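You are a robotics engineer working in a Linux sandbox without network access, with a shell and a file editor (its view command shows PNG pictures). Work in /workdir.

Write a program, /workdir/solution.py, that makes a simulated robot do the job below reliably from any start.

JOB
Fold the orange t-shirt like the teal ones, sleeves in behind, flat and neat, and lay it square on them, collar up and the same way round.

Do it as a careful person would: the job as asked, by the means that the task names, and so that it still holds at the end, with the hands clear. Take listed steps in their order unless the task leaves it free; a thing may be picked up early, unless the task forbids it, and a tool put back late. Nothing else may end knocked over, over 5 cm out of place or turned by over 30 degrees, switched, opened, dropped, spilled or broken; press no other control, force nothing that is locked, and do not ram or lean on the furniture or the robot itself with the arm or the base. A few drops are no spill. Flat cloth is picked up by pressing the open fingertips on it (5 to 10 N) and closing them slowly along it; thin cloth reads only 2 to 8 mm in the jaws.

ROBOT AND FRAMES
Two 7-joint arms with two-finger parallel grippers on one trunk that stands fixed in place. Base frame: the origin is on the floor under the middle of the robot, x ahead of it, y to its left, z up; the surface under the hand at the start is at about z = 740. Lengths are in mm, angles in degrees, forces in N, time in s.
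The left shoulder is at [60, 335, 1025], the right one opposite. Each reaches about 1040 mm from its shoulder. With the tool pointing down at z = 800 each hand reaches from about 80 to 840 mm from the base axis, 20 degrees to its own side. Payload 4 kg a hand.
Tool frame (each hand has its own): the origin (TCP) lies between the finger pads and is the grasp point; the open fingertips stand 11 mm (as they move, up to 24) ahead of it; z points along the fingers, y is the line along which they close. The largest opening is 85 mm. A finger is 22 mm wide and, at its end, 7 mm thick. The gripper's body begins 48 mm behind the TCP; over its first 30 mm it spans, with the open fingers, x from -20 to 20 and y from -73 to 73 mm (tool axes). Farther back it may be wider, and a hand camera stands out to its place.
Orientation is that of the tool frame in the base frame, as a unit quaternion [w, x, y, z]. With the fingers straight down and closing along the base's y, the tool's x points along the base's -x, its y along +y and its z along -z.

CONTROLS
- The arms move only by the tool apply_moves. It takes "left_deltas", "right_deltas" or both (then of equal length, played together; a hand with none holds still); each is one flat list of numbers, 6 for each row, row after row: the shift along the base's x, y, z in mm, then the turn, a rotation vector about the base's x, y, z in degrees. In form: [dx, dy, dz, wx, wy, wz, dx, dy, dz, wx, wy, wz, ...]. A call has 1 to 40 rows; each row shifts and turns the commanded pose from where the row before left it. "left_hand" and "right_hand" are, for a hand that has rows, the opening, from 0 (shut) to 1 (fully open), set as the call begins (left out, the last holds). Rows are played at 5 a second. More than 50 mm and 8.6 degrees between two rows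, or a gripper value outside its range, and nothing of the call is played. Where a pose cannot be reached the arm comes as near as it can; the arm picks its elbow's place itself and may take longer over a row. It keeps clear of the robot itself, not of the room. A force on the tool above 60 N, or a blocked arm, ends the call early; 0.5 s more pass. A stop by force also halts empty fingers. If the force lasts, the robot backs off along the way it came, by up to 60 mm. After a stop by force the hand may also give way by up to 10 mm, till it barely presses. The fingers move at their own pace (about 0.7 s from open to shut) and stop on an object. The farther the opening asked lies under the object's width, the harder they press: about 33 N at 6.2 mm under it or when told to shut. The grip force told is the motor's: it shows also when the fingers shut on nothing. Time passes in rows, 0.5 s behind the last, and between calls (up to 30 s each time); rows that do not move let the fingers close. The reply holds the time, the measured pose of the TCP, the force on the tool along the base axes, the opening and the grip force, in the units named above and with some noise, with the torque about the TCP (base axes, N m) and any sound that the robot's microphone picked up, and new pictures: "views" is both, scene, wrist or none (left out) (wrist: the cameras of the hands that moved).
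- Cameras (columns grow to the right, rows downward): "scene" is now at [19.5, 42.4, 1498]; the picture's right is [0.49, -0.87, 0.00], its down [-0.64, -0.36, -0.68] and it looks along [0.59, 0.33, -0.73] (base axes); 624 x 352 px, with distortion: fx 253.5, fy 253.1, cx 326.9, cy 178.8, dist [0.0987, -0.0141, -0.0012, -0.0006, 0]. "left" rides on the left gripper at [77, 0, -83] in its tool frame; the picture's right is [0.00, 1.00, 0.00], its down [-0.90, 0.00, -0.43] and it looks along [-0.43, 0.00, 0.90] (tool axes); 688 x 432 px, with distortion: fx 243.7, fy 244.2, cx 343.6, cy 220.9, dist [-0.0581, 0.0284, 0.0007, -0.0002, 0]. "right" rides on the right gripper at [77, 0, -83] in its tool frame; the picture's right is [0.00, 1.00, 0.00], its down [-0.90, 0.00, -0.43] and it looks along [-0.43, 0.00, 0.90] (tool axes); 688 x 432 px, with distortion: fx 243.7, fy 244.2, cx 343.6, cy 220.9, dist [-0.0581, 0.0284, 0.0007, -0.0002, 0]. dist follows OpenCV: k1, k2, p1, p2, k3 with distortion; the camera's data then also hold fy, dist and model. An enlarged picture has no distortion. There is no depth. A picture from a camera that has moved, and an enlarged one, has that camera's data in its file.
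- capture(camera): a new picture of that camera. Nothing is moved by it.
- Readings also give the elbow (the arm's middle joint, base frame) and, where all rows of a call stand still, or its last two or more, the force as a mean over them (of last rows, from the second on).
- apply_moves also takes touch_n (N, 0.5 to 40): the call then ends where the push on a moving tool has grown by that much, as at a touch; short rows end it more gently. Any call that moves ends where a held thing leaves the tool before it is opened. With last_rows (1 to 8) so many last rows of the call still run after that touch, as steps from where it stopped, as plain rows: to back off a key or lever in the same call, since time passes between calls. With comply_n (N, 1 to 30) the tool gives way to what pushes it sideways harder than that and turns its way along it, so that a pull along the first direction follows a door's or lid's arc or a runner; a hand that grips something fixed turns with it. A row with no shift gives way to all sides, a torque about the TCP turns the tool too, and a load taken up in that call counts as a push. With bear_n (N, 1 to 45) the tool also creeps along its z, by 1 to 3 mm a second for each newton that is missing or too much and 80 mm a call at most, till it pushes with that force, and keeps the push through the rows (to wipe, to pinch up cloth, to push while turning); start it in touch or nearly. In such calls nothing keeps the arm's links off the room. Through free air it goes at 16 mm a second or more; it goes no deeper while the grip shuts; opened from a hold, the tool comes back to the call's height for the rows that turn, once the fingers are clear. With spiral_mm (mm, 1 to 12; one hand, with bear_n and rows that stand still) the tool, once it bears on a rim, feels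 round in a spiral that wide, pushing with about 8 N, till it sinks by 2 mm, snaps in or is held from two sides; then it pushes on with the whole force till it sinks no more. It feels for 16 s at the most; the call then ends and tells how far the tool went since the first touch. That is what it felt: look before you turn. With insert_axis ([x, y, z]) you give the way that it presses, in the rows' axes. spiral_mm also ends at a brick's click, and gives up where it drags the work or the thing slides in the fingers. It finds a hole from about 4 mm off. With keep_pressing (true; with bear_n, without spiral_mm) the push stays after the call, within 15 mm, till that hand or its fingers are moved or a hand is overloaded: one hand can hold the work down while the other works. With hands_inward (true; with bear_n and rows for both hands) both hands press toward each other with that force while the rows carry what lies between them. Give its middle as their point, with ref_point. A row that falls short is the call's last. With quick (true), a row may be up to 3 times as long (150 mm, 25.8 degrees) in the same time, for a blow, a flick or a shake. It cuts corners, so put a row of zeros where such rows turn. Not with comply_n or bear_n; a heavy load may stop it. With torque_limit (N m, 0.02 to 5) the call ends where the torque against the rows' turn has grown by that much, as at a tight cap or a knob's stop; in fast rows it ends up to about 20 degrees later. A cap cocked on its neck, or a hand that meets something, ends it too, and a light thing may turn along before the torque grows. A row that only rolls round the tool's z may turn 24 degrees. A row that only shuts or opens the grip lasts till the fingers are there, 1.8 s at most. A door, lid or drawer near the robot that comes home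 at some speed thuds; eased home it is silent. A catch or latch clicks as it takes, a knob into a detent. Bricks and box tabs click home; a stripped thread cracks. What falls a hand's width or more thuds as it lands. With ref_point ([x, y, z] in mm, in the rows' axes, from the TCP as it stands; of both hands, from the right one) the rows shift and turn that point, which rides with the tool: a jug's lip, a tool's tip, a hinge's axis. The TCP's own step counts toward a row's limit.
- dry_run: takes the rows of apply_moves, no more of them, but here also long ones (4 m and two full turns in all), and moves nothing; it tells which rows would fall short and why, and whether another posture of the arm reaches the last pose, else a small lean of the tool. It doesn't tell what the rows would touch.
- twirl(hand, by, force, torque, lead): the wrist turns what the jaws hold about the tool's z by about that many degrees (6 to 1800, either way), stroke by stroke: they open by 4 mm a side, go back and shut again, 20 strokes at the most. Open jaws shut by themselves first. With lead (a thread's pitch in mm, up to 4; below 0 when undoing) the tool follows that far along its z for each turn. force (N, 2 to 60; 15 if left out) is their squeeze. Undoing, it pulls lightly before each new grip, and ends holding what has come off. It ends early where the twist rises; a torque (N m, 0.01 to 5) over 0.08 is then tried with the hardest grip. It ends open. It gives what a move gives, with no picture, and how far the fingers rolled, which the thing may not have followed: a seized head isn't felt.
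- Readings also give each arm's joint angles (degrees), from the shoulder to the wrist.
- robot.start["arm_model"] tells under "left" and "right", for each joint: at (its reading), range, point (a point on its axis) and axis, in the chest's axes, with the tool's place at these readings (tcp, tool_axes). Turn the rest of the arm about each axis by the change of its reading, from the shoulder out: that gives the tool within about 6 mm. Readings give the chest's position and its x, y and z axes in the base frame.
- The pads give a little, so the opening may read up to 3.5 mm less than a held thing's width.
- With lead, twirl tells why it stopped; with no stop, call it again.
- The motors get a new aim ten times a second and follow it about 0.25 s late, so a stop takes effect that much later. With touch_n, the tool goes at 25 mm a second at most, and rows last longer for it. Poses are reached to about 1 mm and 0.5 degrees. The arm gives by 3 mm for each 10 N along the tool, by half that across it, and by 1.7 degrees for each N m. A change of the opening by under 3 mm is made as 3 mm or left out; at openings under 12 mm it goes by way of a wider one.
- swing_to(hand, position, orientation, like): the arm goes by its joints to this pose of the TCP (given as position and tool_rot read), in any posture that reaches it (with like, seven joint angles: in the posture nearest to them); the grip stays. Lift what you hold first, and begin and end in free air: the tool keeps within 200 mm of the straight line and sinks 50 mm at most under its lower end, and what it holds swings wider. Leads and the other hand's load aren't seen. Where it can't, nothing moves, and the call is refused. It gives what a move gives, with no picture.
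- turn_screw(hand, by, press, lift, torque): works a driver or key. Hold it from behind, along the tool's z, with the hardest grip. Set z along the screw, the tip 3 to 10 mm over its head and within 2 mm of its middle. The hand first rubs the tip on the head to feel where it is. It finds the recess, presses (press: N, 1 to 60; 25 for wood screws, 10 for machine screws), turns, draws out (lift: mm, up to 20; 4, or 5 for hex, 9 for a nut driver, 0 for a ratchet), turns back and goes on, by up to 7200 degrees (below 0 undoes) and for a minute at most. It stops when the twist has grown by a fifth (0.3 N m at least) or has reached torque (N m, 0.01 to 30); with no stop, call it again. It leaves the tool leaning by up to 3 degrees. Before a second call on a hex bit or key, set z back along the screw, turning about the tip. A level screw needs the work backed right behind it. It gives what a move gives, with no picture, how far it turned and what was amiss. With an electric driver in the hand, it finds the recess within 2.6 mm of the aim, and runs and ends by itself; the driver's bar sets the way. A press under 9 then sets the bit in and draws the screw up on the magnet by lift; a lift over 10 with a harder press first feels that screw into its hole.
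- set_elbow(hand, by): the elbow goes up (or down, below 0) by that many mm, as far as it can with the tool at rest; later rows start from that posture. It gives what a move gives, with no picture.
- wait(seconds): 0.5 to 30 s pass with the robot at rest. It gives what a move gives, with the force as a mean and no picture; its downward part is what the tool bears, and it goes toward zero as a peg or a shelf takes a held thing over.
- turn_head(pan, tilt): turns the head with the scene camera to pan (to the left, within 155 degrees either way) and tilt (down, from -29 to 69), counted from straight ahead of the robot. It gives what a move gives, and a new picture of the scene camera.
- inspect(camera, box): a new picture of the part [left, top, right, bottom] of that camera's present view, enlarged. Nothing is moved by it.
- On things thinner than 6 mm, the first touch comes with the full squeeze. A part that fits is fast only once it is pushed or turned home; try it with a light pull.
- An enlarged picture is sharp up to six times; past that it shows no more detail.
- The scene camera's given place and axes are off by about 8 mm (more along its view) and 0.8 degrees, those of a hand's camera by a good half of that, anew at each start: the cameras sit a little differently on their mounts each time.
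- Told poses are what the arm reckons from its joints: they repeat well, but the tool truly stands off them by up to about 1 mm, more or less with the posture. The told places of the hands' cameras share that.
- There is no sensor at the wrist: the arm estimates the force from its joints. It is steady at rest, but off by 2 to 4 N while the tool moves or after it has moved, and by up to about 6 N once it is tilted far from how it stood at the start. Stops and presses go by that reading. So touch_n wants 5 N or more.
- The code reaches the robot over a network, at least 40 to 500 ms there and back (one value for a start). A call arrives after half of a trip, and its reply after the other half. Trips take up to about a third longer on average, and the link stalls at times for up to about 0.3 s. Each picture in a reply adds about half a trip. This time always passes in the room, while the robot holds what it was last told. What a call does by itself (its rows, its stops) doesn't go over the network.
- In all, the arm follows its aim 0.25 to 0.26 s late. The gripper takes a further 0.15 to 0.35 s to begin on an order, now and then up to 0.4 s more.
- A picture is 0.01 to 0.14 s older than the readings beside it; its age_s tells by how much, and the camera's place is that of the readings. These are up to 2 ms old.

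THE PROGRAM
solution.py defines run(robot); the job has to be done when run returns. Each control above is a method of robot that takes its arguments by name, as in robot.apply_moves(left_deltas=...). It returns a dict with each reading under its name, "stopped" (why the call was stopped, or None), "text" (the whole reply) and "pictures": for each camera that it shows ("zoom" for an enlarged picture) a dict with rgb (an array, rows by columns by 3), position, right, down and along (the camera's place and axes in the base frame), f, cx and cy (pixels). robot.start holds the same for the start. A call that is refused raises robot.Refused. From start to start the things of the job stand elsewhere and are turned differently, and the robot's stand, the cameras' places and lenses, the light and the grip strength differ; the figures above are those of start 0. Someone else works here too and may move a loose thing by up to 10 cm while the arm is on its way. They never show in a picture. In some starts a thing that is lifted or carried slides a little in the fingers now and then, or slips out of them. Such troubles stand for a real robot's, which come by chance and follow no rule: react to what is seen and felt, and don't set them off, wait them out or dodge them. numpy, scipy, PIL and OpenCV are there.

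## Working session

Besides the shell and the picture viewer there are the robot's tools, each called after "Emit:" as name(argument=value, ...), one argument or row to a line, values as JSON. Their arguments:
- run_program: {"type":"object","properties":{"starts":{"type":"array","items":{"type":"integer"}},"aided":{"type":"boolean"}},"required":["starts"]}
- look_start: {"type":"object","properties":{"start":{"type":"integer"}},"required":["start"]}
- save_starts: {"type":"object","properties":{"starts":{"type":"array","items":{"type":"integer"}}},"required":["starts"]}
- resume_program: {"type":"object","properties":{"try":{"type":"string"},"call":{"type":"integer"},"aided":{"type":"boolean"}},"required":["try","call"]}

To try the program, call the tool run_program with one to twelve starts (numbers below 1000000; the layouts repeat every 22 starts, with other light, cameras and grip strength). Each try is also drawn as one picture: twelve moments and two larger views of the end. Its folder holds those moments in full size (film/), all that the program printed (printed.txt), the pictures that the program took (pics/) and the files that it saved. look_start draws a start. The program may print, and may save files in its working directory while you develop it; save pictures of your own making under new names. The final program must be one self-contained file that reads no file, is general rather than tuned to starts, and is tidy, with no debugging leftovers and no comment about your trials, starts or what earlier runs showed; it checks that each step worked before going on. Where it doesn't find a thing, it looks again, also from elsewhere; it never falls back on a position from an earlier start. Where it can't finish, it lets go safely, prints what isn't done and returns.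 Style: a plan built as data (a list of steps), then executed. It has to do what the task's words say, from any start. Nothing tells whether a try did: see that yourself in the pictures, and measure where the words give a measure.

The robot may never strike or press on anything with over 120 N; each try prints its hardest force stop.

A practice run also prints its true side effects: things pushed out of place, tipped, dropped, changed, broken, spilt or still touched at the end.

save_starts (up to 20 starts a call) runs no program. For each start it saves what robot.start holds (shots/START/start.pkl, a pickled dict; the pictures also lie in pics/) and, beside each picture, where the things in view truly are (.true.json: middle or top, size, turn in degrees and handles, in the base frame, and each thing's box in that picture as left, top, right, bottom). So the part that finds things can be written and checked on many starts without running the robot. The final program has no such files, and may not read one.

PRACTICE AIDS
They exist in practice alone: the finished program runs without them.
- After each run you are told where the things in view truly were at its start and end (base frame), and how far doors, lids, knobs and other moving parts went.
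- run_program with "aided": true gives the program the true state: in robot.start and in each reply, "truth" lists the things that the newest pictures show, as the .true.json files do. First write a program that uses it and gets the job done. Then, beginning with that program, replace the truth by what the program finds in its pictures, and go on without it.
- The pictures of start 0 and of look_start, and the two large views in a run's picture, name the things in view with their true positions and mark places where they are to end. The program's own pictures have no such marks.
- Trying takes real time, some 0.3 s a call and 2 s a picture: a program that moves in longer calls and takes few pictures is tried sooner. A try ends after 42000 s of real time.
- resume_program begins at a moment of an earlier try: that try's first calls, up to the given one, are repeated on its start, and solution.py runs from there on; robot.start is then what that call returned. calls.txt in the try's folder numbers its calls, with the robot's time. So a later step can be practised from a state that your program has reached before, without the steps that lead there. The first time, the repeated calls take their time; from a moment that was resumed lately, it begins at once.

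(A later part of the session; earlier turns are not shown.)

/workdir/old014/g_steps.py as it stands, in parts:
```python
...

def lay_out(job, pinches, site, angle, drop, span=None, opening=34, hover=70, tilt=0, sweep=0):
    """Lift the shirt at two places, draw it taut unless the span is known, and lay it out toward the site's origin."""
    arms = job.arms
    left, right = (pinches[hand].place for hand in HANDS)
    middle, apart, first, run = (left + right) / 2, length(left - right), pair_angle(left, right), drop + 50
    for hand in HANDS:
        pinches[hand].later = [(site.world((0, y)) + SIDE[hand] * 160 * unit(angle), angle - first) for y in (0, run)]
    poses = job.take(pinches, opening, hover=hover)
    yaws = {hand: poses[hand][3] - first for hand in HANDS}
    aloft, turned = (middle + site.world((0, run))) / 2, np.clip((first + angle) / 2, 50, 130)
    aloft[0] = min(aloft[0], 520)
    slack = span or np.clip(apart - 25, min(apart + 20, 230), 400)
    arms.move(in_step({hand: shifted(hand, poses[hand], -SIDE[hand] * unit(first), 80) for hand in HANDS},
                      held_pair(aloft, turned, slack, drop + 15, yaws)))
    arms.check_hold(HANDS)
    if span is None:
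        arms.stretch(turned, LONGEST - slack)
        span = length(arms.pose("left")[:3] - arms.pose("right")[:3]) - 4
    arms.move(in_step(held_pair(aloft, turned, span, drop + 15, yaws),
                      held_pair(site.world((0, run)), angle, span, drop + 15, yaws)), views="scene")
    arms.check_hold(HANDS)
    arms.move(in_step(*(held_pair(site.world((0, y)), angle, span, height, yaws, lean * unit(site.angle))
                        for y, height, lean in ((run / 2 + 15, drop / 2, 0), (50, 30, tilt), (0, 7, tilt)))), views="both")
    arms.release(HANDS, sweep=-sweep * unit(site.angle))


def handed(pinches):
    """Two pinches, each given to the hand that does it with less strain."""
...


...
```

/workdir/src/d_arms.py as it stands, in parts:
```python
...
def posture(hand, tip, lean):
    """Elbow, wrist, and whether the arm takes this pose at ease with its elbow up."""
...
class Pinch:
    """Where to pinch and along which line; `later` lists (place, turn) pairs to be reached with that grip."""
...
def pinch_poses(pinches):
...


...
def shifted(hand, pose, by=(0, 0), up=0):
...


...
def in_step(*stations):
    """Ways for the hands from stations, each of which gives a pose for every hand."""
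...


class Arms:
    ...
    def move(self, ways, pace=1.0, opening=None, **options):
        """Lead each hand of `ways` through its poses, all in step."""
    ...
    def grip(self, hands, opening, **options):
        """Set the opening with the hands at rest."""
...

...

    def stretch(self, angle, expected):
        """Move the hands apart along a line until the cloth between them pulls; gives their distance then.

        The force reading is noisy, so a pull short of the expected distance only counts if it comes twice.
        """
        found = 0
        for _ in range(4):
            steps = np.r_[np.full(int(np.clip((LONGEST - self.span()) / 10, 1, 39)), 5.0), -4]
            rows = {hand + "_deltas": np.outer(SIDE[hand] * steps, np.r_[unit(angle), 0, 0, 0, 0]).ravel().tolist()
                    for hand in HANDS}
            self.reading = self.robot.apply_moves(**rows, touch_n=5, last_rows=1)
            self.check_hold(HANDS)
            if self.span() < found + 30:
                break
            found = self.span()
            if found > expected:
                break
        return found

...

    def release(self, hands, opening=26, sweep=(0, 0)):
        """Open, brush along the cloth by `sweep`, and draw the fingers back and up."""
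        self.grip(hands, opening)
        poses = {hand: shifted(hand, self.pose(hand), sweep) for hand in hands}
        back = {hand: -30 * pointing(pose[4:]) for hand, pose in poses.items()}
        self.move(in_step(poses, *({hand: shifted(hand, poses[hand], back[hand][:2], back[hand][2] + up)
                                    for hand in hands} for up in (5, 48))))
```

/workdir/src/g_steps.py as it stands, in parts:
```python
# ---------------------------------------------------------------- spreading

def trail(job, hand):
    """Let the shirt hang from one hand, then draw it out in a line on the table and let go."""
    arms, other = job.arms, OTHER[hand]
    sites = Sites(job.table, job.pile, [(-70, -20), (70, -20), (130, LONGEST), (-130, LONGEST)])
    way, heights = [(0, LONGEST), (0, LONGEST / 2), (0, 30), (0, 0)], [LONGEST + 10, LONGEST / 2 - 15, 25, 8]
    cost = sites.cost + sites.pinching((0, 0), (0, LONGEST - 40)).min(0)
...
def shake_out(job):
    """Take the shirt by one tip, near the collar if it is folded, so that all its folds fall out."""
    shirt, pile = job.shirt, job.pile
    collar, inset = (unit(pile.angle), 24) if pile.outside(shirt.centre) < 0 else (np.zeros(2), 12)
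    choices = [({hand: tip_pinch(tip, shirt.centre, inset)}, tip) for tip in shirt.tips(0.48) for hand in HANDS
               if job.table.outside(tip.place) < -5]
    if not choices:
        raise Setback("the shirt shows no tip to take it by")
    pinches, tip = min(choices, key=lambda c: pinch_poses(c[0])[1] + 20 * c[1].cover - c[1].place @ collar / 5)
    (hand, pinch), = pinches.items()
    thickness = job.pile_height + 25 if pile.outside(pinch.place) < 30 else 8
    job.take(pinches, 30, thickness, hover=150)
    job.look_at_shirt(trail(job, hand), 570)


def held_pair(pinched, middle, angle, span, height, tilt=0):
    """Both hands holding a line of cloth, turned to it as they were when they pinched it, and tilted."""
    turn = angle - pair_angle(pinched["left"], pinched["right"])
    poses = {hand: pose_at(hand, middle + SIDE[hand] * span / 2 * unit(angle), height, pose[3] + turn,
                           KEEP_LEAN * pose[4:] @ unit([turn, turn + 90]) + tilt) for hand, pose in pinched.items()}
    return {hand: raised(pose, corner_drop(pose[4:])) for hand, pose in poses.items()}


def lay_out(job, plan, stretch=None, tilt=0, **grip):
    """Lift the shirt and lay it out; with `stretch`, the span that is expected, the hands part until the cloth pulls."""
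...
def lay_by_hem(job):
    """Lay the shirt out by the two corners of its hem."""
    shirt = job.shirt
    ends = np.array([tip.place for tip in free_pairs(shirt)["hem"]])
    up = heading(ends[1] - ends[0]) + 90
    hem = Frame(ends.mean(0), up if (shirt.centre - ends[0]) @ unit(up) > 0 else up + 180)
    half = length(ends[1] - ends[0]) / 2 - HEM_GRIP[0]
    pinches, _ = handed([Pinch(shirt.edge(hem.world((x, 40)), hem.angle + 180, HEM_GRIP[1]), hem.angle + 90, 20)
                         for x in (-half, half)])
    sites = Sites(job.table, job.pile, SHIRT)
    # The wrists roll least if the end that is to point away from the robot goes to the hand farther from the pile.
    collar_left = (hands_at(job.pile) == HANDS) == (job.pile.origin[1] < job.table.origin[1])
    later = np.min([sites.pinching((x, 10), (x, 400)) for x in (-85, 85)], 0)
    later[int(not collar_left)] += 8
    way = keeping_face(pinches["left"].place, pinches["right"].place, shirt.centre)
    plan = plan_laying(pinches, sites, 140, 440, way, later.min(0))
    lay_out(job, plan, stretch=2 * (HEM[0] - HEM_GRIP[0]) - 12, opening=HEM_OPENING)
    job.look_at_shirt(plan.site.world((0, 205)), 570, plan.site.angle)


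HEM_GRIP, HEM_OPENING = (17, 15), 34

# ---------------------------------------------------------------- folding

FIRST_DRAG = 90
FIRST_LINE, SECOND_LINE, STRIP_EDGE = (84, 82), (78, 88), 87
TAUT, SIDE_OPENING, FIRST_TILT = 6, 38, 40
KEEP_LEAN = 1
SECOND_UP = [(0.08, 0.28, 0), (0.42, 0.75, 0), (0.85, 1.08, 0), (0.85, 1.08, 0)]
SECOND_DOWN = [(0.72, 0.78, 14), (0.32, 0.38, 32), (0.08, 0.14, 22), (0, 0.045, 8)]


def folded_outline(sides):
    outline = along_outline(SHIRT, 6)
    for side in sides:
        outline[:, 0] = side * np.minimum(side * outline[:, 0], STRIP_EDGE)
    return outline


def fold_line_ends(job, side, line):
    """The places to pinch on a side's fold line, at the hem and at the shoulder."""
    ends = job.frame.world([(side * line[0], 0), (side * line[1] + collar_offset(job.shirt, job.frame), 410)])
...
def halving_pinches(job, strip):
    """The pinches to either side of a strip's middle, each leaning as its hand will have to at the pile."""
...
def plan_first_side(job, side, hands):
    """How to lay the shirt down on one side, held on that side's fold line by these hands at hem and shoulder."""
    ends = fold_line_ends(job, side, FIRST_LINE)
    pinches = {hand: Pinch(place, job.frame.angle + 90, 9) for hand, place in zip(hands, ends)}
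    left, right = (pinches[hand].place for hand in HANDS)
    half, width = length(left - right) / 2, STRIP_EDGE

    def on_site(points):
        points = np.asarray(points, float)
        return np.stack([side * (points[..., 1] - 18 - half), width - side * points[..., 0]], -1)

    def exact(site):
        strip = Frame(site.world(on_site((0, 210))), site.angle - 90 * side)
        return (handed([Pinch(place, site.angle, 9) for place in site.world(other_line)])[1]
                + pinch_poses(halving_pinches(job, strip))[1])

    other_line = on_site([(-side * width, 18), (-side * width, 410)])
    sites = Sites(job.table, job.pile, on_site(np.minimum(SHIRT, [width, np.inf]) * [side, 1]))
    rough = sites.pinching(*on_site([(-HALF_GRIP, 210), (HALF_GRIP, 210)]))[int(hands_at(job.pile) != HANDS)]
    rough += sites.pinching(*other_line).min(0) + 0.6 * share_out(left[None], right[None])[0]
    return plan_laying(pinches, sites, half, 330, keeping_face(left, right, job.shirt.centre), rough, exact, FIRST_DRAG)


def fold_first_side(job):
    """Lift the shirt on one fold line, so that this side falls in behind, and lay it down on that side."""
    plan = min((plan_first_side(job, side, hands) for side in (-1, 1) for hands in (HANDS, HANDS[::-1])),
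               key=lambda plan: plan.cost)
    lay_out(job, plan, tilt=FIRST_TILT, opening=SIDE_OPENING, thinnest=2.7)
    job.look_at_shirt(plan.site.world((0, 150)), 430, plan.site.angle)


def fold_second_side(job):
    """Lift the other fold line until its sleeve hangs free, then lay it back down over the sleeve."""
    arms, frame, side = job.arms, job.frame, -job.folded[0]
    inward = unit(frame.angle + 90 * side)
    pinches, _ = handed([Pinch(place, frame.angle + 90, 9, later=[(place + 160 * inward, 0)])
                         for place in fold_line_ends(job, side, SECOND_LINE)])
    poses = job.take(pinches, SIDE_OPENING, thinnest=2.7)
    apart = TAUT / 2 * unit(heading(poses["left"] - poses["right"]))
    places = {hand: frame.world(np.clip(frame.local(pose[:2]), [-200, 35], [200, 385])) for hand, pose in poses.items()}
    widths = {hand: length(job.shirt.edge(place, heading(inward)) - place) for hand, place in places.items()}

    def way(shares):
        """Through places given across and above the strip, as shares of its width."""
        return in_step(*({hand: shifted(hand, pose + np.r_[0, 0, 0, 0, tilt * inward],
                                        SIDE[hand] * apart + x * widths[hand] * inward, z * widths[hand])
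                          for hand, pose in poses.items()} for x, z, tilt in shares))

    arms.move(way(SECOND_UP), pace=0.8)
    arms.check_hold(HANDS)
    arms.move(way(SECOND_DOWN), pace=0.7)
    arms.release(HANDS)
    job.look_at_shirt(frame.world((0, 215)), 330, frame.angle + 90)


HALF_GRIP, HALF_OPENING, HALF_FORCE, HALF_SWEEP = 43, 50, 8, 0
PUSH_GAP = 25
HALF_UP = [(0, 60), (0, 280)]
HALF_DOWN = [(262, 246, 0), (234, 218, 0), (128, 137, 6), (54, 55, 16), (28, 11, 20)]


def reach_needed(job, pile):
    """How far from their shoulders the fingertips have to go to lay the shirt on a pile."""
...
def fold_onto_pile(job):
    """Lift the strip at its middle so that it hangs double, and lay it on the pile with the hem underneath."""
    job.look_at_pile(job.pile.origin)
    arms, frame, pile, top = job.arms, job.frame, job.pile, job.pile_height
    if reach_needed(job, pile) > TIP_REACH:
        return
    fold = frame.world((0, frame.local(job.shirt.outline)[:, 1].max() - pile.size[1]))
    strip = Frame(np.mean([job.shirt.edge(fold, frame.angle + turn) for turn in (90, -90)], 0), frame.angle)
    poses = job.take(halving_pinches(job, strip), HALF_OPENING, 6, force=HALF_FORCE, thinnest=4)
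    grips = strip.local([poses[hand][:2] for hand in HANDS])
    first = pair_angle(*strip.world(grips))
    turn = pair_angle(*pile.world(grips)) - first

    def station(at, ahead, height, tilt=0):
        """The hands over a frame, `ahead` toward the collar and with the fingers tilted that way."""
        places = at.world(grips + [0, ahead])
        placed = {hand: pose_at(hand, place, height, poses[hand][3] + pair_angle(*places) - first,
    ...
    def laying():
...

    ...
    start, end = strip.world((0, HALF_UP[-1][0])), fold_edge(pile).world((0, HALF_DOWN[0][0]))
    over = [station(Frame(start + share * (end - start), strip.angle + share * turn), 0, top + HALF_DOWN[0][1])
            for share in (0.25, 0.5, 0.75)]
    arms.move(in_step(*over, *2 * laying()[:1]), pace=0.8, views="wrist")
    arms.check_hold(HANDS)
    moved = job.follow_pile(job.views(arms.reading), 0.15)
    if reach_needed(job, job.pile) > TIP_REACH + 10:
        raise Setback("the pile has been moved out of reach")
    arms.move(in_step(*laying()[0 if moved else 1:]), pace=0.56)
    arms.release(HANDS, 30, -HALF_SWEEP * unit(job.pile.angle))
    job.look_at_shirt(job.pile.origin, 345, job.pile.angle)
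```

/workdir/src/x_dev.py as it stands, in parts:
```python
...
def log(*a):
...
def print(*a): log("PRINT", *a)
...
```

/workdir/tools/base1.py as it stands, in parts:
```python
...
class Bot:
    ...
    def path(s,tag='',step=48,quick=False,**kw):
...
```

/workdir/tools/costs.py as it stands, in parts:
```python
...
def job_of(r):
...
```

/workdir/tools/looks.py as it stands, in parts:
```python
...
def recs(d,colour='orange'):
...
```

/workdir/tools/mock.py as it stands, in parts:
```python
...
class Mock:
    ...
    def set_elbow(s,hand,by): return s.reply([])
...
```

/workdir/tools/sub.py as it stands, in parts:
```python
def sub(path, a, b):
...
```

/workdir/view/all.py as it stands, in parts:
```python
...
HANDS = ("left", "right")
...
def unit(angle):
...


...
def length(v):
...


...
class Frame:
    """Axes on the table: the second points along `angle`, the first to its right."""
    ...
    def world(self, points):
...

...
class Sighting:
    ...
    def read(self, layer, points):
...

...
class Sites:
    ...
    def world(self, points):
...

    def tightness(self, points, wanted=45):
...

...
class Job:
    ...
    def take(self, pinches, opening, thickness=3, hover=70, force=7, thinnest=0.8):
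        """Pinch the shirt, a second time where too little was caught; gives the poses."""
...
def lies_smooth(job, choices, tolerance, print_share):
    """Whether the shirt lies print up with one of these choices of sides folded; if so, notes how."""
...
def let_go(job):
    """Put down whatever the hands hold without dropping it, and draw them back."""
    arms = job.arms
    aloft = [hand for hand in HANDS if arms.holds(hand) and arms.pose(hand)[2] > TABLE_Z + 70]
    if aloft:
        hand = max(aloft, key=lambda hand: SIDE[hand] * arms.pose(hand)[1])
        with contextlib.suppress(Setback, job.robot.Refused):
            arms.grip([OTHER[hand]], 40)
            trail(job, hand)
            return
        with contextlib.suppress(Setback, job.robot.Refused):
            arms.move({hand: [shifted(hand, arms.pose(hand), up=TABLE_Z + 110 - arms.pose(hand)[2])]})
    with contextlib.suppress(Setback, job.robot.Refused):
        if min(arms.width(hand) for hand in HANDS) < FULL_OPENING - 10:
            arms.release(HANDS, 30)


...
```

View /workdir/runs/020_start43/film.png

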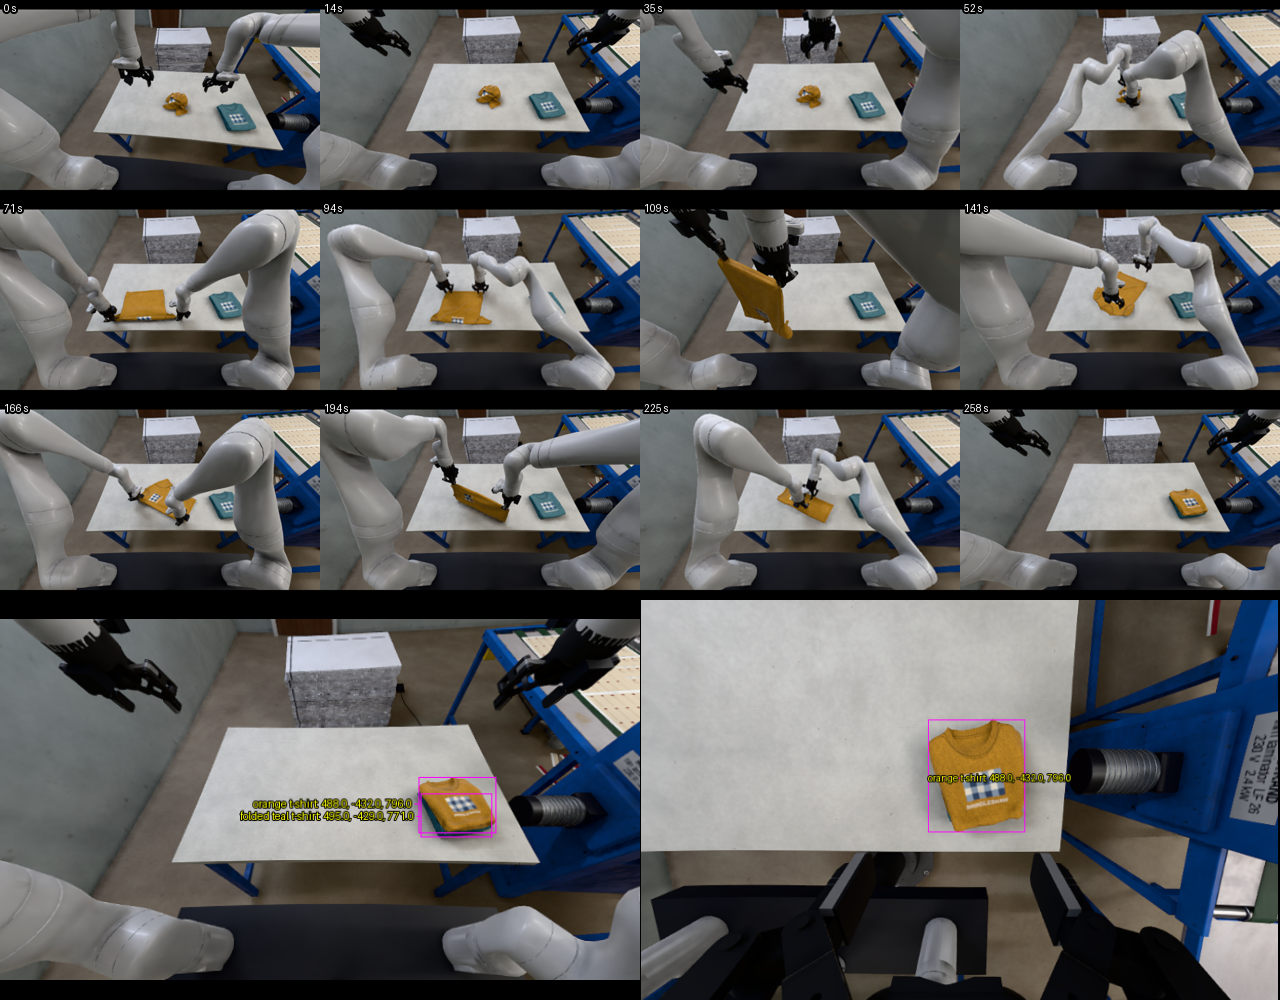

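```bash
cd /workdir && cp -r src old020 && cat tools/sub.py && cat src/c_shirt.py && cat tools/build.sh
```

```text
def sub(path, a, b):
    path='/workdir/src/'+path if '/' not in path else path
    s=open(path).read(); assert s.count(a)==1,(path,a,s.count(a)); open(path,'w').write(s.replace(a,b))
# ---------------------------------------------------------------- the shirts
# The spread shirt's own frame has its origin in the middle of the hem and points to the collar.

HALF_SHIRT = np.array([(156, 0), (157, 264), (200, 254), (244, 336), (133, 394), (53, 438), (20, 428)], float)
SHIRT = np.vstack([HALF_SHIRT, HALF_SHIRT[::-1] * [-1, 1]])
HEM, CUFF = HALF_SHIRT[0], HALF_SHIRT[3]
CORNER_PAIRS = {"hem": [HEM * [-1, 1], HEM], "cuffs": [CUFF * [-1, 1], CUFF],
                "left side": [HEM * [-1, 1], CUFF * [-1, 1]], "right side": [HEM, CUFF]}
PRINT = Box(np.array([0.0, 298.0]), 90, np.array([90.0, 62.0]))
LONGEST = 520  # the greatest distance between two points of the shirt
COLLAR_POINT = 50  # from the middle
ROUNDED_EDGES = 7  # by so much a folded shirt is larger than it shows from above
COLLAR_RISE = 6  # how far the collar of a folded shirt stands above its chest
CELL = 2.0


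def along_outline(corners, step):
    """Evenly spaced points round a closed outline."""
    ring = np.vstack([corners, corners[:1]])
    run = np.r_[0, np.cumsum(length(np.diff(ring, axis=0)))]
    at = np.arange(0, run[-1], step)
    return np.c_[np.interp(at, run, ring[:, 0]), np.interp(at, run, ring[:, 1])]


@dataclass
class Tip:
    """A corner of an outline; `cover` is the share of a small disc round it that is cloth."""
    place: np.ndarray
    inward: float
    cover: float


class Sighting:
    """A map, as from straight above, of the cloth of one colour in a view."""

    def __init__(self, view, colour, near, z, table, reach=440):
        steps = np.arange(-reach, reach, CELL)
        self.view, self.colour, self.z, self.corner = view, colour, z, np.asarray(near, float) - reach
        self.places = near + np.stack(np.meshgrid(steps, steps), -1)
        colours = view.colours()
        layers = view.sample(np.dstack([colours[colour], colours["blue"], view.clear()]), self.places, z) > 0.5
        self.seen = layers[..., 2]
        plain = morph(layers[..., 0] & self.seen & (table.outside(self.places) < 20), cv2.MORPH_OPEN, 1)
        check = morph(morph(layers[..., 1] & self.seen, cv2.MORPH_OPEN, 1), cv2.MORPH_CLOSE, 8)
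        self.mask = largest(plain | morph(plain | check, cv2.MORPH_CLOSE, 8) & morph(check, cv2.MORPH_DILATE, 14)
                            & hull(largest(morph(plain, cv2.MORPH_CLOSE, 8))))
        self.area = self.mask.sum() * CELL ** 2
        if self.area < 1500:
            raise Setback(f"the {colour} cloth is not in view")
        self.centre = self.places[self.mask].mean(0)
        self.print = self.places[check & self.mask]
        outline = ndimage.gaussian_filter1d(self.corner + CELL * rim(self.mask), 1.0, axis=0, mode="wrap")
        self.outline = along_outline(outline, 3)
        self.open_edge = self.read(morph(self.seen, cv2.MORPH_ERODE, 3), self.outline) > 0.5

    def read(self, layer, points):
        cells = (np.asarray(points, float) - self.corner) / CELL
        return ndimage.map_coordinates(np.asarray(layer, float), [cells[..., 1], cells[..., 0]], order=1, mode="nearest")

    def edge(self, start, direction, inset=0):
        """The place on a ray that lies `inset` short of where the ray leaves the cloth."""
        steps = np.arange(-40, 480.0)
        within = np.flatnonzero(self.read(self.mask, start + steps[:, None] * unit(direction)) > 0.5)
        if not len(within):
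            raise Setback("the cloth's edge is not where it should be")
        return start + (steps[within[-1]] - inset) * unit(direction)

    def tips(self, bluntest=0.43, radius=36):
        kernel = np.float32(disc(radius / CELL))
        offsets = np.indices(kernel.shape)[::-1] - len(kernel) // 2
        cover, *pull = (self.read(cv2.filter2D(np.float32(self.mask), -1, np.float32(k / kernel.sum())), self.outline)
                        for k in (kernel, *(kernel * offsets)))
        sharp = (cover == ndimage.minimum_filter1d(cover, 25, mode="wrap")) & (cover < bluntest) & self.open_edge
        tips = [Tip(self.outline[k], float(heading([pull[0][k], pull[1][k]])), cover[k]) for k in np.flatnonzero(sharp)]
        return sorted(tips, key=lambda tip: tip.cover)

    def drift(self, views, least_shown=0):
        """The shift and the turn of the cloth since, going by newer views; none if they show too little of it."""
        layers = []
        for view in views:
            colours = view.colours()
            layers.append(view.sample(np.dstack([colours[self.colour], colours["bare"] & view.clear()]),
                                      self.places[::2, ::2], self.z) > 0.5)
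        cloth, bare = np.any(layers, 0).transpose(2, 0, 1)
        evidence, pivot = np.pad(np.float32(cloth & ~bare) - bare, 32), (self.centre - self.corner) / (2 * CELL)
        turns, steps = np.arange(-45, 46, 3.0), 2 * CELL * np.arange(-32, 33)
        shifts = np.stack(np.meshgrid(steps, steps), -1)
        scores = np.array([cv2.matchTemplate(evidence, cv2.warpAffine(
            np.float32(self.mask[::2, ::2]), cv2.getRotationMatrix2D(pivot, -turn, 1), cloth.shape), cv2.TM_CCORR)
            - 2 * length(shifts) - 4 * abs(turn) for turn in turns])
        if scores.max() <= least_shown * self.mask[::2, ::2].sum():
            return np.zeros(2), 0
        turn, row, column = np.unravel_index(scores.argmax(), scores.shape)
        return shifts[row, column], turns[turn]


def distance_beyond(mask):
    return CELL * (ndimage.distance_transform_edt(~mask) - ndimage.distance_transform_edt(mask))


def drawn(outline, cell, cells):
    """A mask of an outline, with the origin in its middle."""
    return cv2.fillPoly(np.zeros((cells, cells), np.uint8), [np.int32(np.round(outline / cell + cells // 2))], 1)


BEYOND_SHIRT = distance_beyond(drawn(SHIRT, CELL, 600) > 0)


@dataclass
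class Lie:
    """How the shirt lies: spread in `frame`, with whatever reaches past `crease` folded back."""
    frame: Frame
    crease: Frame
    misfit: float = 0.0

    def mirrored(self, points):
        return self.crease.world(self.crease.local(points) * [1, -1])

    def place(self, points):
        local = self.crease.local(self.frame.world(points))
        return self.crease.world(np.stack([local[..., 0], np.abs(local[..., 1])], -1))

    def beyond_layers(self, points):
        """How far points lie outside each of the two layers."""
        cells = self.frame.local(np.stack([points, self.mirrored(points)])) / CELL + len(BEYOND_SHIRT) // 2
        return ndimage.map_coordinates(BEYOND_SHIRT, [cells[..., 1], cells[..., 0]], order=1, mode="nearest")

    def doubled(self, point):
        """Whether other cloth lies on or under this point of the shirt."""
        place = self.place(point)
        return self.beyond_layers(place[None]).max() < 5 and self.crease.local(place)[1] > 35


def straight_edges(outline, count=4):
    """Frames, pointing inward, on the lines that an outline touches over the longest stretches."""
    angles = np.arange(0, 360, 3.0)
    depth = outline @ unit(angles).T
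    touching = np.exp((depth.min(0) - depth) / 12).sum(0)
    peaks = np.flatnonzero(touching == ndimage.maximum_filter1d(touching, 11, mode="wrap"))
    return [Frame(outline[depth[:, k].argmin()], angles[k]) for k in peaks[np.argsort(-touching[peaks])[:count]]]


@functools.lru_cache(maxsize=1)
def fit_shirt(sighting):
    """Explain what is seen as the shirt lying open or folded once along one of its straight edges."""
    seen, beyond_seen, shirt = sighting.outline[::4], distance_beyond(sighting.mask), along_outline(SHIRT, 18)
    printed = sighting.print[::len(sighting.print) // 12 + 1]
    middle = np.array([0, 230])

    def lie(x):
        return Lie(Frame(x[:2] - middle[1] * unit(x[2]), wrap(x[2])), Frame(sighting.centre - x[3] * unit(x[4]), x[4]))

    def misfit(x):
        trial = lie(x)
        off_print = PRINT.outside(trial.frame.local(np.stack([printed, trial.mirrored(printed)]))).min(0)
        off = np.r_[np.maximum(trial.beyond_layers(seen).min(0), -trial.crease.local(seen)[:, 1]),
                    -np.maximum(sighting.read(beyond_seen, trial.place(shirt)), 0), np.maximum(off_print, 0)]
        return np.where(off > 0, 1.4, -0.8) * np.sqrt(np.log1p((off / 12) ** 2) / len(seen))

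    steps = 8.0 * np.arange(-70, 70)
    grid, fits = sighting.centre + np.stack(np.meshgrid(steps, steps), -1), []
    for crease in [*straight_edges(sighting.outline), Frame(sighting.centre - [900, 0], 0)]:
        unfolded = np.maximum(*(sighting.read(sighting.mask, g) for g in (grid, Lie(None, crease).mirrored(grid))))
        guesses = []
        for angle in range(0, 360, 10):
            shape = np.float32(drawn(Frame(0, angle).world(SHIRT - middle), 8, 73))
            place = grid.reshape(-1, 2)[cv2.filter2D(unfolded, -1, shape, borderType=cv2.BORDER_CONSTANT).argmax()]
            guesses.append(np.r_[place, angle, crease.local(sighting.centre)[1], crease.angle])
        guesses.sort(key=lambda x: (misfit(x) ** 2).sum())
        fits += [optimize.least_squares(misfit, x, x_scale=[4, 4, 1, 4, 1], max_nfev=15) for x in guesses[:7]]
    best = min(fits, key=lambda fit: fit.cost)
    found = replace(lie(best.x), misfit=2 * best.cost)
    if found.crease.local(best.x[:2])[1] < 0:
        hem, centre = found.mirrored(found.frame.world([(0, 0), middle]))
        found.frame = Frame(hem, float(heading(centre - hem)))
    return found


def free_pairs(sighting):
    """The pairs of the shirt's corners that show as tips of the outline, with no other cloth on or under them."""
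    if sighting.area < 65000 or fit_shirt(sighting).misfit > 1:
        return {}
    lie, tips = fit_shirt(sighting), sighting.tips(0.48)

    def tip_at(corner):
        place, (reach, cover) = lie.place(corner), (80, 0.48) if corner[1] > 0 else (55, 0.41)
        near = [tip for tip in tips if length(tip.place - place) < reach and tip.cover < cover]
        return None if lie.doubled(corner) else min(near, key=lambda tip: length(tip.place - place), default=None)

    pairs = {name: [tip_at(corner) for corner in corners] for name, corners in CORNER_PAIRS.items()}
    return {name: pair for name, pair in pairs.items() if all(pair)}


def face_down(sighting):
    """Whether the chest lies open to view and yet shows no print."""
    lie = fit_shirt(sighting)
    in_view = lie.crease.local(lie.frame.world(PRINT.origin))[1] > 35 and not lie.doubled(PRINT.origin)
    return bool(in_view and len(sighting.print) < 100)


def match_outline(sighting, outline):
    """The frame in which an outline of the shirt, print up, covers the cloth, and how far the cloth departs from it.

    Open sleeves may be tucked in, so cloth that is missing there doesn't count.
    """
    points, beyond = along_outline(outline, 8), distance_beyond(sighting.mask)
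    chest = sighting.print.mean(0)
    angle = 90 + heading(chest - sighting.outline.mean(0)) - heading(PRINT.origin - points.mean(0))
    points = points[(np.abs(points[:, 0]) < 115) | (points[:, 1] < 200)]

    def gaps(x):
        return sighting.read(beyond, Frame(x[:2], x[2]).world(points - PRINT.origin))

    x = optimize.least_squares(gaps, np.r_[chest, angle], x_scale=[4, 4, 1], loss="soft_l1", f_scale=4).x
    frame = Frame(Frame(x[:2], x[2]).world(-PRINT.origin), float(wrap(x[2])))
    within = [cv2.pointPolygonTest(np.float32(outline), point, True) for point in frame.local(sighting.outline)]
    return frame, max(gaps(x).max(), -min(within))


def collar_offset(sighting, frame):
    """How far to the right of a frame's axis the collar lies, going by its two points."""
    x, y = frame.local(sighting.outline).T
    astray = np.abs(x - [[-COLLAR_POINT], [COLLAR_POINT]])
    return x[np.argmax(y - astray / 8 - 500 * (astray > 32), 1)].mean()


def pile_box(sighting):
    """The pile's rectangle, pointing to the collar: the print lies toward the other end."""
    box = Box.around(sighting.outline)
    angle = box.angle + (90 if box.size[0] > box.size[1] else 0)
    if len(sighting.print) < 200 or not sighting.open_edge.all():
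        raise Setback("the pile is not in full view")
    if (sighting.print.mean(0) - box.origin) @ unit(angle) > 0:
        angle += 180
    box = Box.around(sighting.outline, wrap(angle))
    return replace(box, size=box.size + ROUNDED_EDGES)


#!/bin/sh
# build.sh dev | final
cd /workdir
if [ "$1" = final ]; then cat src/[a-w]_*.py > solution.py; else cat src/[a-z]_*.py > solution.py; fi
python3 -m py_compile solution.py && wc -l solution.py
```

```bash
cd /workdir && cat > /tmp/e.py <<'E'
exec(open('/workdir/tools/sub.py').read())
G='g_steps.py'
sub(G,'''# ---------------------------------------------------------------- spreading

''','''# ---------------------------------------------------------------- spreading

HEM_GRIP = (17, 15)  # where a corner of the hem is pinched, from the shirt's side and from the hem
TAUT = 6  # by so much the hands part to keep a fold line straight


''')
sub(G,'KEEP_LEAN * pose[4:]','pose[4:]')
sub(G,'opening=HEM_OPENING','opening=34')
sub(G,'''HEM_GRIP, HEM_OPENING = (17, 15), 34

# ---------------------------------------------------------------- folding

FIRST_DRAG = 90
FIRST_LINE, SECOND_LINE, STRIP_EDGE = (84, 82), (78, 88), 87
TAUT, SIDE_OPENING, FIRST_TILT = 6, 38, 40
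KEEP_LEAN = 1
SECOND_UP = [(0.08, 0.28, 0), (0.42, 0.75, 0), (0.85, 1.08, 0), (0.85, 1.08, 0)]
SECOND_DOWN = [(0.72, 0.78, 14), (0.32, 0.38, 32), (0.08, 0.14, 22), (0, 0.045, 8)]
''','''# ---------------------------------------------------------------- folding
# With both sides folded in, the shirt is a strip, which is then halved.

# Distances from the shirt's middle line.
STRIP_EDGE = 87
FIRST_LINE, SECOND_LINE = (84, 82), (78, 88)  # the pinches for each side, at the hem and at the shoulder
HALF_GRIP = 41  # the pinches for halving

# The hands' way for the second side: across and above the strip, in shares of its width, and the fingers' tilt.
SECOND_UP = [(0.08, 0.28, 0), (0.42, 0.75, 0), (0.85, 1.08, 0), (0.85, 1.08, 0)]
SECOND_DOWN = [(0.72, 0.78, 14), (0.32, 0.38, 32), (0.08, 0.14, 22), (0, 0.045, 8)]

# The hands' way for halving: from the fold toward the collar, above what the shirt lies on, and the fingers' tilt.
HALF_UP = [(0, 60, 0), (0, 280, 0)]
HALF_DOWN = [(262, 246, 0), (234, 218, 0), (128, 137, 6), (54, 55, 16), (28, 11, 20)]

SIDE_GRIP = {"opening": 38, "thinnest": 2.7}  # a thinner pinch has missed the shirt's back
PUSH_GAP = 25  # between the fingers and the pile before they push it
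''')
sub(G,'''HALF_GRIP, HALF_OPENING, HALF_FORCE, HALF_SWEEP = 43, 50, 8, 0
PUSH_GAP = 25
HALF_UP = [(0, 60), (0, 280)]
HALF_DOWN = [(262, 246, 0), (234, 218, 0), (128, 137, 6), (54, 55, 16), (28, 11, 20)]


''','')
sub(G,'''        strip = Frame(site.world(on_site((0, 210))), site.angle - 90 * side)
        return (handed([Pinch(place, site.angle, 9) for place in site.world(other_line)])[1]
                + pinch_poses(halving_pinches(job, strip))[1])
''','''        """The cost of the pinches that follow, allowing for the strip to come out a little askew."""
        strips = [Frame(site.world(on_site((0, 210))), site.angle - 90 * side + askew) for askew in (-6, 6)]
        return (handed([Pinch(place, site.angle, 9) for place in site.world(other_line)])[1]
                + np.mean([pinch_poses(halving_pinches(job, strip))[1] for strip in strips]))
''')
sub(G,'rough, exact, FIRST_DRAG)','rough, exact, 90)')
sub(G,'lay_out(job, plan, tilt=FIRST_TILT, opening=SIDE_OPENING, thinnest=2.7)','lay_out(job, plan, tilt=40, **SIDE_GRIP)')
sub(G,'job.take(pinches, SIDE_OPENING, thinnest=2.7)','job.take(pinches, **SIDE_GRIP)')
sub(G,'job.take(halving_pinches(job, strip), HALF_OPENING, 6, force=HALF_FORCE, thinnest=4)','job.take(halving_pinches(job, strip), opening=50, thickness=6, force=8, thinnest=4)')
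sub(G,'job.take(pinches, 30, thickness, hover=150)','job.take(pinches, opening=30, thickness=thickness, hover=150)')
sub(G,'arms.release(HANDS, 30, -HALF_SWEEP * unit(job.pile.angle))','arms.release(HANDS, 30)')
sub(G,'''    arms.move(in_step(*laying()[0 if moved else 1:]), pace=0.56)
''','''    arms.lift_elbows()
    arms.move(in_step(*laying()[0 if moved else 1:]), pace=0.56)
''')
A='d_arms.py'
sub(A,'''    def release(self, hands, opening=26, sweep=(0, 0)):
        """Open, brush along the cloth by `sweep`, and draw the fingers back and up."""
        self.grip(hands, opening)
        poses = {hand: shifted(hand, self.pose(hand), sweep) for hand in hands}
''','''    def release(self, hands, opening=26):
        """Open, and draw the fingers back and up."""
        self.grip(hands, opening)
        poses = {hand: shifted(hand, self.pose(hand)) for hand in hands}
''')
sub(A,'''    def stretch(self, angle, expected):''','''    def lift_elbows(self):
        """With the hands at rest, raise an elbow that has sunk to one side, where it could strike something."""
        for hand, pose in self.poses().items():
            sunk = posture(hand, pose[:3], pose[4:])[0][2] - self.reading[hand + "_elbow"][2]
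            if sunk > 20:
                with contextlib.suppress(self.robot.Refused):
                    self.reading = self.robot.set_elbow(hand=hand, by=float(sunk))

    def stretch(self, angle, expected):''')
E
python3 /tmp/e.py && cat > /tmp/c.py <<'E'
exec(open('/workdir/tools/costs.py').read().split("if __name__=='__main__'")[0])
done=set()
for d in [os.path.basename(p) for a in ('020','019','017') for p in glob.glob(f'/workdir/runs/{a}*')]:
    k=int(d.split('start')[1])%22
    rs=[r for r in recs(d) if r['step']=='lay_by_hem']
    if k in done or not rs: continue
    j=job_of(rs[0])
    if not lies_smooth(j,[()],40,0.3): continue
    done.add(k); t=time.time()
    ps=sorted((plan_first_side(j,side,hands) for side in (-1,1) for hands in (HANDS,HANDS[::-1])),key=lambda p:p.cost)
    old=open(f'/workdir/runs/{d}/log.txt').read().split('== fold_first_side')[1].split('\n')[1:5]
    print(k,d,ps[0].site.origin.round(),ps[0].site.angle,'%.1f'%ps[0].cost,'| old',min(old,key=lambda l:float(l.split()[-1])),'| %.0fs'%(time.time()-t))
E
python3 /tmp/c.py | sort -n
```

```text
0 020_start22 [722. 359.] -165.0 49.3 | old site [722. 359.] -165.0 105.0 48.8 | 10s
1 020_start23 [ 650. -155.] -180.0 5.6 | old site [314. -91.] 15.0 105.0 5.8 | 24s
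2 020_start24 [405. 109.] -45.0 6.3 | old site [405. 109.] -45.0 45.0 6.0 | 28s
3 020_start69 [ 750. -153.] -180.0 6.5 | old site [ 750. -123.] -180.0 90.0 6.2 | 27s
4 020_start26 [466. 238.] -60.0 8.8 | old site [431. 230.] -45.0 45.0 8.7 | 23s
5 017_start5 [388. -59.] 15.0 6.7 | old site [461.  70.] -30.0 60.0 4.3 | 20s
6 017_start6 [363. -29.] 15.0 7.1 | old site [315. -31.] 0.0 90.0 5.0 | 22s
7 019_start29 [339. -90.] 15.0 6.2 | old site [311. -61.] 0.0 90.0 5.4 | 28s
8 019_start30 [438. -30.] 15.0 7.5 | old site [384.  -2.] 0.0 90.0 6.4 | 7s
9 020_start31 [410.  -3.] 0.0 7.3 | old site [410.  -2.] 0.0 90.0 7.5 | 7s
10 019_start32 [336.  -1.] 0.0 7.0 | old site [336.  -0.] 0.0 90.0 6.5 | 26s
11 020_start77 [ 348. -370.] -30.0 70.3 | old site [ 410. -418.] 0.0 90.0 35.5 | 13s
12 019_start34 [310. -62.] 0.0 5.8 | old site [311. -61.] 0.0 90.0 5.9 | 25s
13 020_start35 [493. 239.] -60.0 8.7 | old site [407. 231.] -45.0 45.0 7.9 | 27s
14 019_start36 [310. -67.] 0.0 5.5 | old site [311. -96.] 0.0 90.0 4.6 | 27s
15 019_start37 [405. 289.] -45.0 10.0 | old site [406. 259.] -45.0 45.0 6.9 | 30s
16 019_start60 [ 336. -152.] 0.0 6.7 | old site [ 386. -122.] 0.0 90.0 6.4 | 25s
17 019_start39 [310. -63.] 0.0 5.5 | old site [313. -91.] 0.0 90.0 5.1 | 22s
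18 019_start40 [441.  31.] -15.0 7.4 | old site [440.  62.] -15.0 75.0 5.4 | 7s
19 020_start41 [455. 139.] -45.0 7.3 | old site [480. 199.] -45.0 45.0 7.9 | 24s
20 020_start64 [ 313. -240.] -15.0 10.6 | old site [ 313. -240.] -15.0 75.0 10.1 | 13s
21 020_start43 [455.  40.] -30.0 6.7 | old site [456.  71.] -30.0 60.0 6.4 | 17s
```

```bash
cd /workdir && cat > /tmp/c2.py <<'E'
exec(open('/workdir/tools/costs.py').read().split("if __name__=='__main__'")[0])
for d,side,hands in (('020_start55',1,HANDS),('020_start22',None,None)):
  r=[r for r in recs(d) if r['step']=='lay_by_hem'][0]; j=job_of(r); lies_smooth(j,[()],40,0.3); print(d,j.frame)
  for side,hands in ([(side,hands)] if side else itertools.product((-1,1),(HANDS,HANDS[::-1]))):
    keep={}; pl=S.plan_laying; L=S.Laying; made=[]
    def spy(*a): keep['a']=a; return pl(*a)
    def LL(*a): made.append(L(*a)); return made[-1]
    S.plan_laying=spy; S.Laying=LL; plan_first_side(j,side,hands); S.plan_laying=pl; S.Laying=L
    pinches,sites,half,drop,way,rough,exact,drag=keep['a']; print(side,hands,len(made))
    for p in (made if d[-2:]=='55' else sorted(made,key=lambda p:p.cost)[:3])[:14]:
        k=np.argmin(length(sites.origin-p.site.origin)+abs(sites.angle-p.site.angle))
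        po,c=pinch_poses(p.pinches); e=exact(p.site)
        print(' ',p.site.origin.round(),p.site.angle,'total %.1f tight %.1f rough %.1f pinch %.1f exact %.1f track %.1f'%(p.cost,sites.cost[k],rough[k],c,e,p.cost-sites.cost[k]-rough[k]-c-e),'runtight %.1f'%sites.tightness([(-80,420),(0,420),(80,420)],20)[k],[v[[0,1,3,4,5]].round() for v in po.values()])
E
python3 /tmp/c2.py
```

```text
020_start55 Frame(origin=array([ 722.9, -357. ]), angle=-179.14604363915396)
1 ('left', 'right') 6
  [ 288. -361.] -15.0 total 526.3 tight 0.0 rough 5.2 pinch 7.4 exact 512.2 track 1.5 runtight 0.0 [array([ 710., -275.,  -11.,   43.,   -9.]), array([ 316., -287.,    1.,   -8.,   -0.])]
  [ 313. -391.] -15.0 total 530.0 tight 0.0 rough 6.5 pinch 7.4 exact 514.2 track 1.9 runtight 0.0 [array([ 710., -275.,  -11.,   43.,   -9.]), array([ 316., -287.,    1.,   -8.,   -0.])]
  [ 360. -418.] 0.0 total 539.7 tight 0.0 rough 10.3 pinch 8.5 exact 519.0 track 1.9 runtight 0.0 [array([ 710., -275.,  -11.,   43.,   -9.]), array([ 316., -287.,    1.,   -8.,   -0.])]
  [ 410. -418.] 0.0 total 535.6 tight 0.0 rough 12.0 pinch 7.9 exact 513.4 track 2.4 runtight 0.0 [array([ 710., -275.,  -11.,   43.,   -9.]), array([ 316., -287.,    1.,   -8.,   -0.])]
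  [ 338. -421.] -15.0 total 568.4 tight 0.0 rough 8.4 pinch 7.4 exact 515.2 track 37.4 runtight 0.0 [array([ 710., -275.,  -11.,   43.,   -9.]), array([ 316., -287.,    1.,   -8.,   -0.])]
  [ 347. -371.] -30.0 total 70.5 tight 0.0 rough 12.0 pinch 7.1 exact 14.1 track 37.3 runtight 0.0 [array([ 710., -275.,  -11.,   43.,   -9.]), array([ 316., -287.,    1.,   -8.,   -0.])]
020_start22 Frame(origin=array([813.5, 240. ]), angle=165.58804048831297)
-1 ('left', 'right') 8
  [722. 359.] -165.0 total 49.3 tight 0.0 rough 32.9 pinch 3.9 exact 8.7 track 3.8 runtight 1.6 [array([779., 162., -14.,  23.,  -6.]), array([396., 258., -14.,  -8.,   2.])]
  [724. 331.] -180.0 total 52.0 tight 0.4 rough 34.9 pinch 3.6 exact 11.0 track 2.1 runtight 0.7 [array([779., 162., -14.,  23.,  -6.]), array([396., 258., -14.,  -8.,   2.])]
  [688. 379.] -150.0 total 52.5 tight 0.0 rough 31.6 pinch 4.2 exact 10.1 track 6.5 runtight 3.3 [array([779., 162., -14.,  23.,  -6.]), array([396., 258., -14.,  -8.,   2.])]
-1 ('right', 'left') 13
  [541. 358.] -60.0 total 72.6 tight 0.0 rough 6.0 pinch 21.1 exact 10.5 track 35.1 runtight 22.4 [array([779., 164., 190.,  35.,   6.]), array([399., 257.,  -2.,   0.,  -0.])]
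  [516. 358.] -60.0 total 75.4 tight 0.4 rough 3.8 pinch 21.2 exact 7.4 track 42.6 runtight 30.5 [array([779., 164., 190.,  35.,   6.]), array([399., 257.,  -2.,   0.,  -0.])]
  [586. 422.] -75.0 total 86.8 tight 0.0 rough 12.6 pinch 26.8 exact 17.1 track 30.3 runtight 8.2 [array([779., 164., 190.,  35.,   6.]), array([399., 257.,   4.,   0.,   0.])]
1 ('left', 'right') 1
  [336. 242.] 0.0 total 1044.6 tight 0.3 rough 28.3 pinch 1004.6 exact 10.8 track 0.6 runtight 0.0 [array([823., 325.,  -8.,  28.,  -4.]), array([442., 415., -14.,  -8.,   2.])]
1 ('right', 'left') 6
  [660. 120.] 120.0 total 1086.7 tight 0.1 rough 45.0 pinch 1004.1 exact 10.3 track 27.2 runtight 0.0 [array([817., 326., 166.,  -0.,   0.]), array([444., 415., 154.,  -0.,   0.])]
  [724. 328.] -180.0 total 2056.0 tight 0.0 rough 49.6 pinch 1001.2 exact 1003.1 track 2.1 runtight 0.7 [array([817., 326., 166.,  -0.,   0.]), array([444., 415., -14.,   0.,  -0.])]
  [744. 362.] -165.0 total 2059.0 tight 0.0 rough 51.4 pinch 1001.1 exact 1003.3 track 3.3 runtight 0.0 [array([817., 326., 166.,  -0.,   0.]), array([444., 415., -14.,   0.,  -0.])]
```

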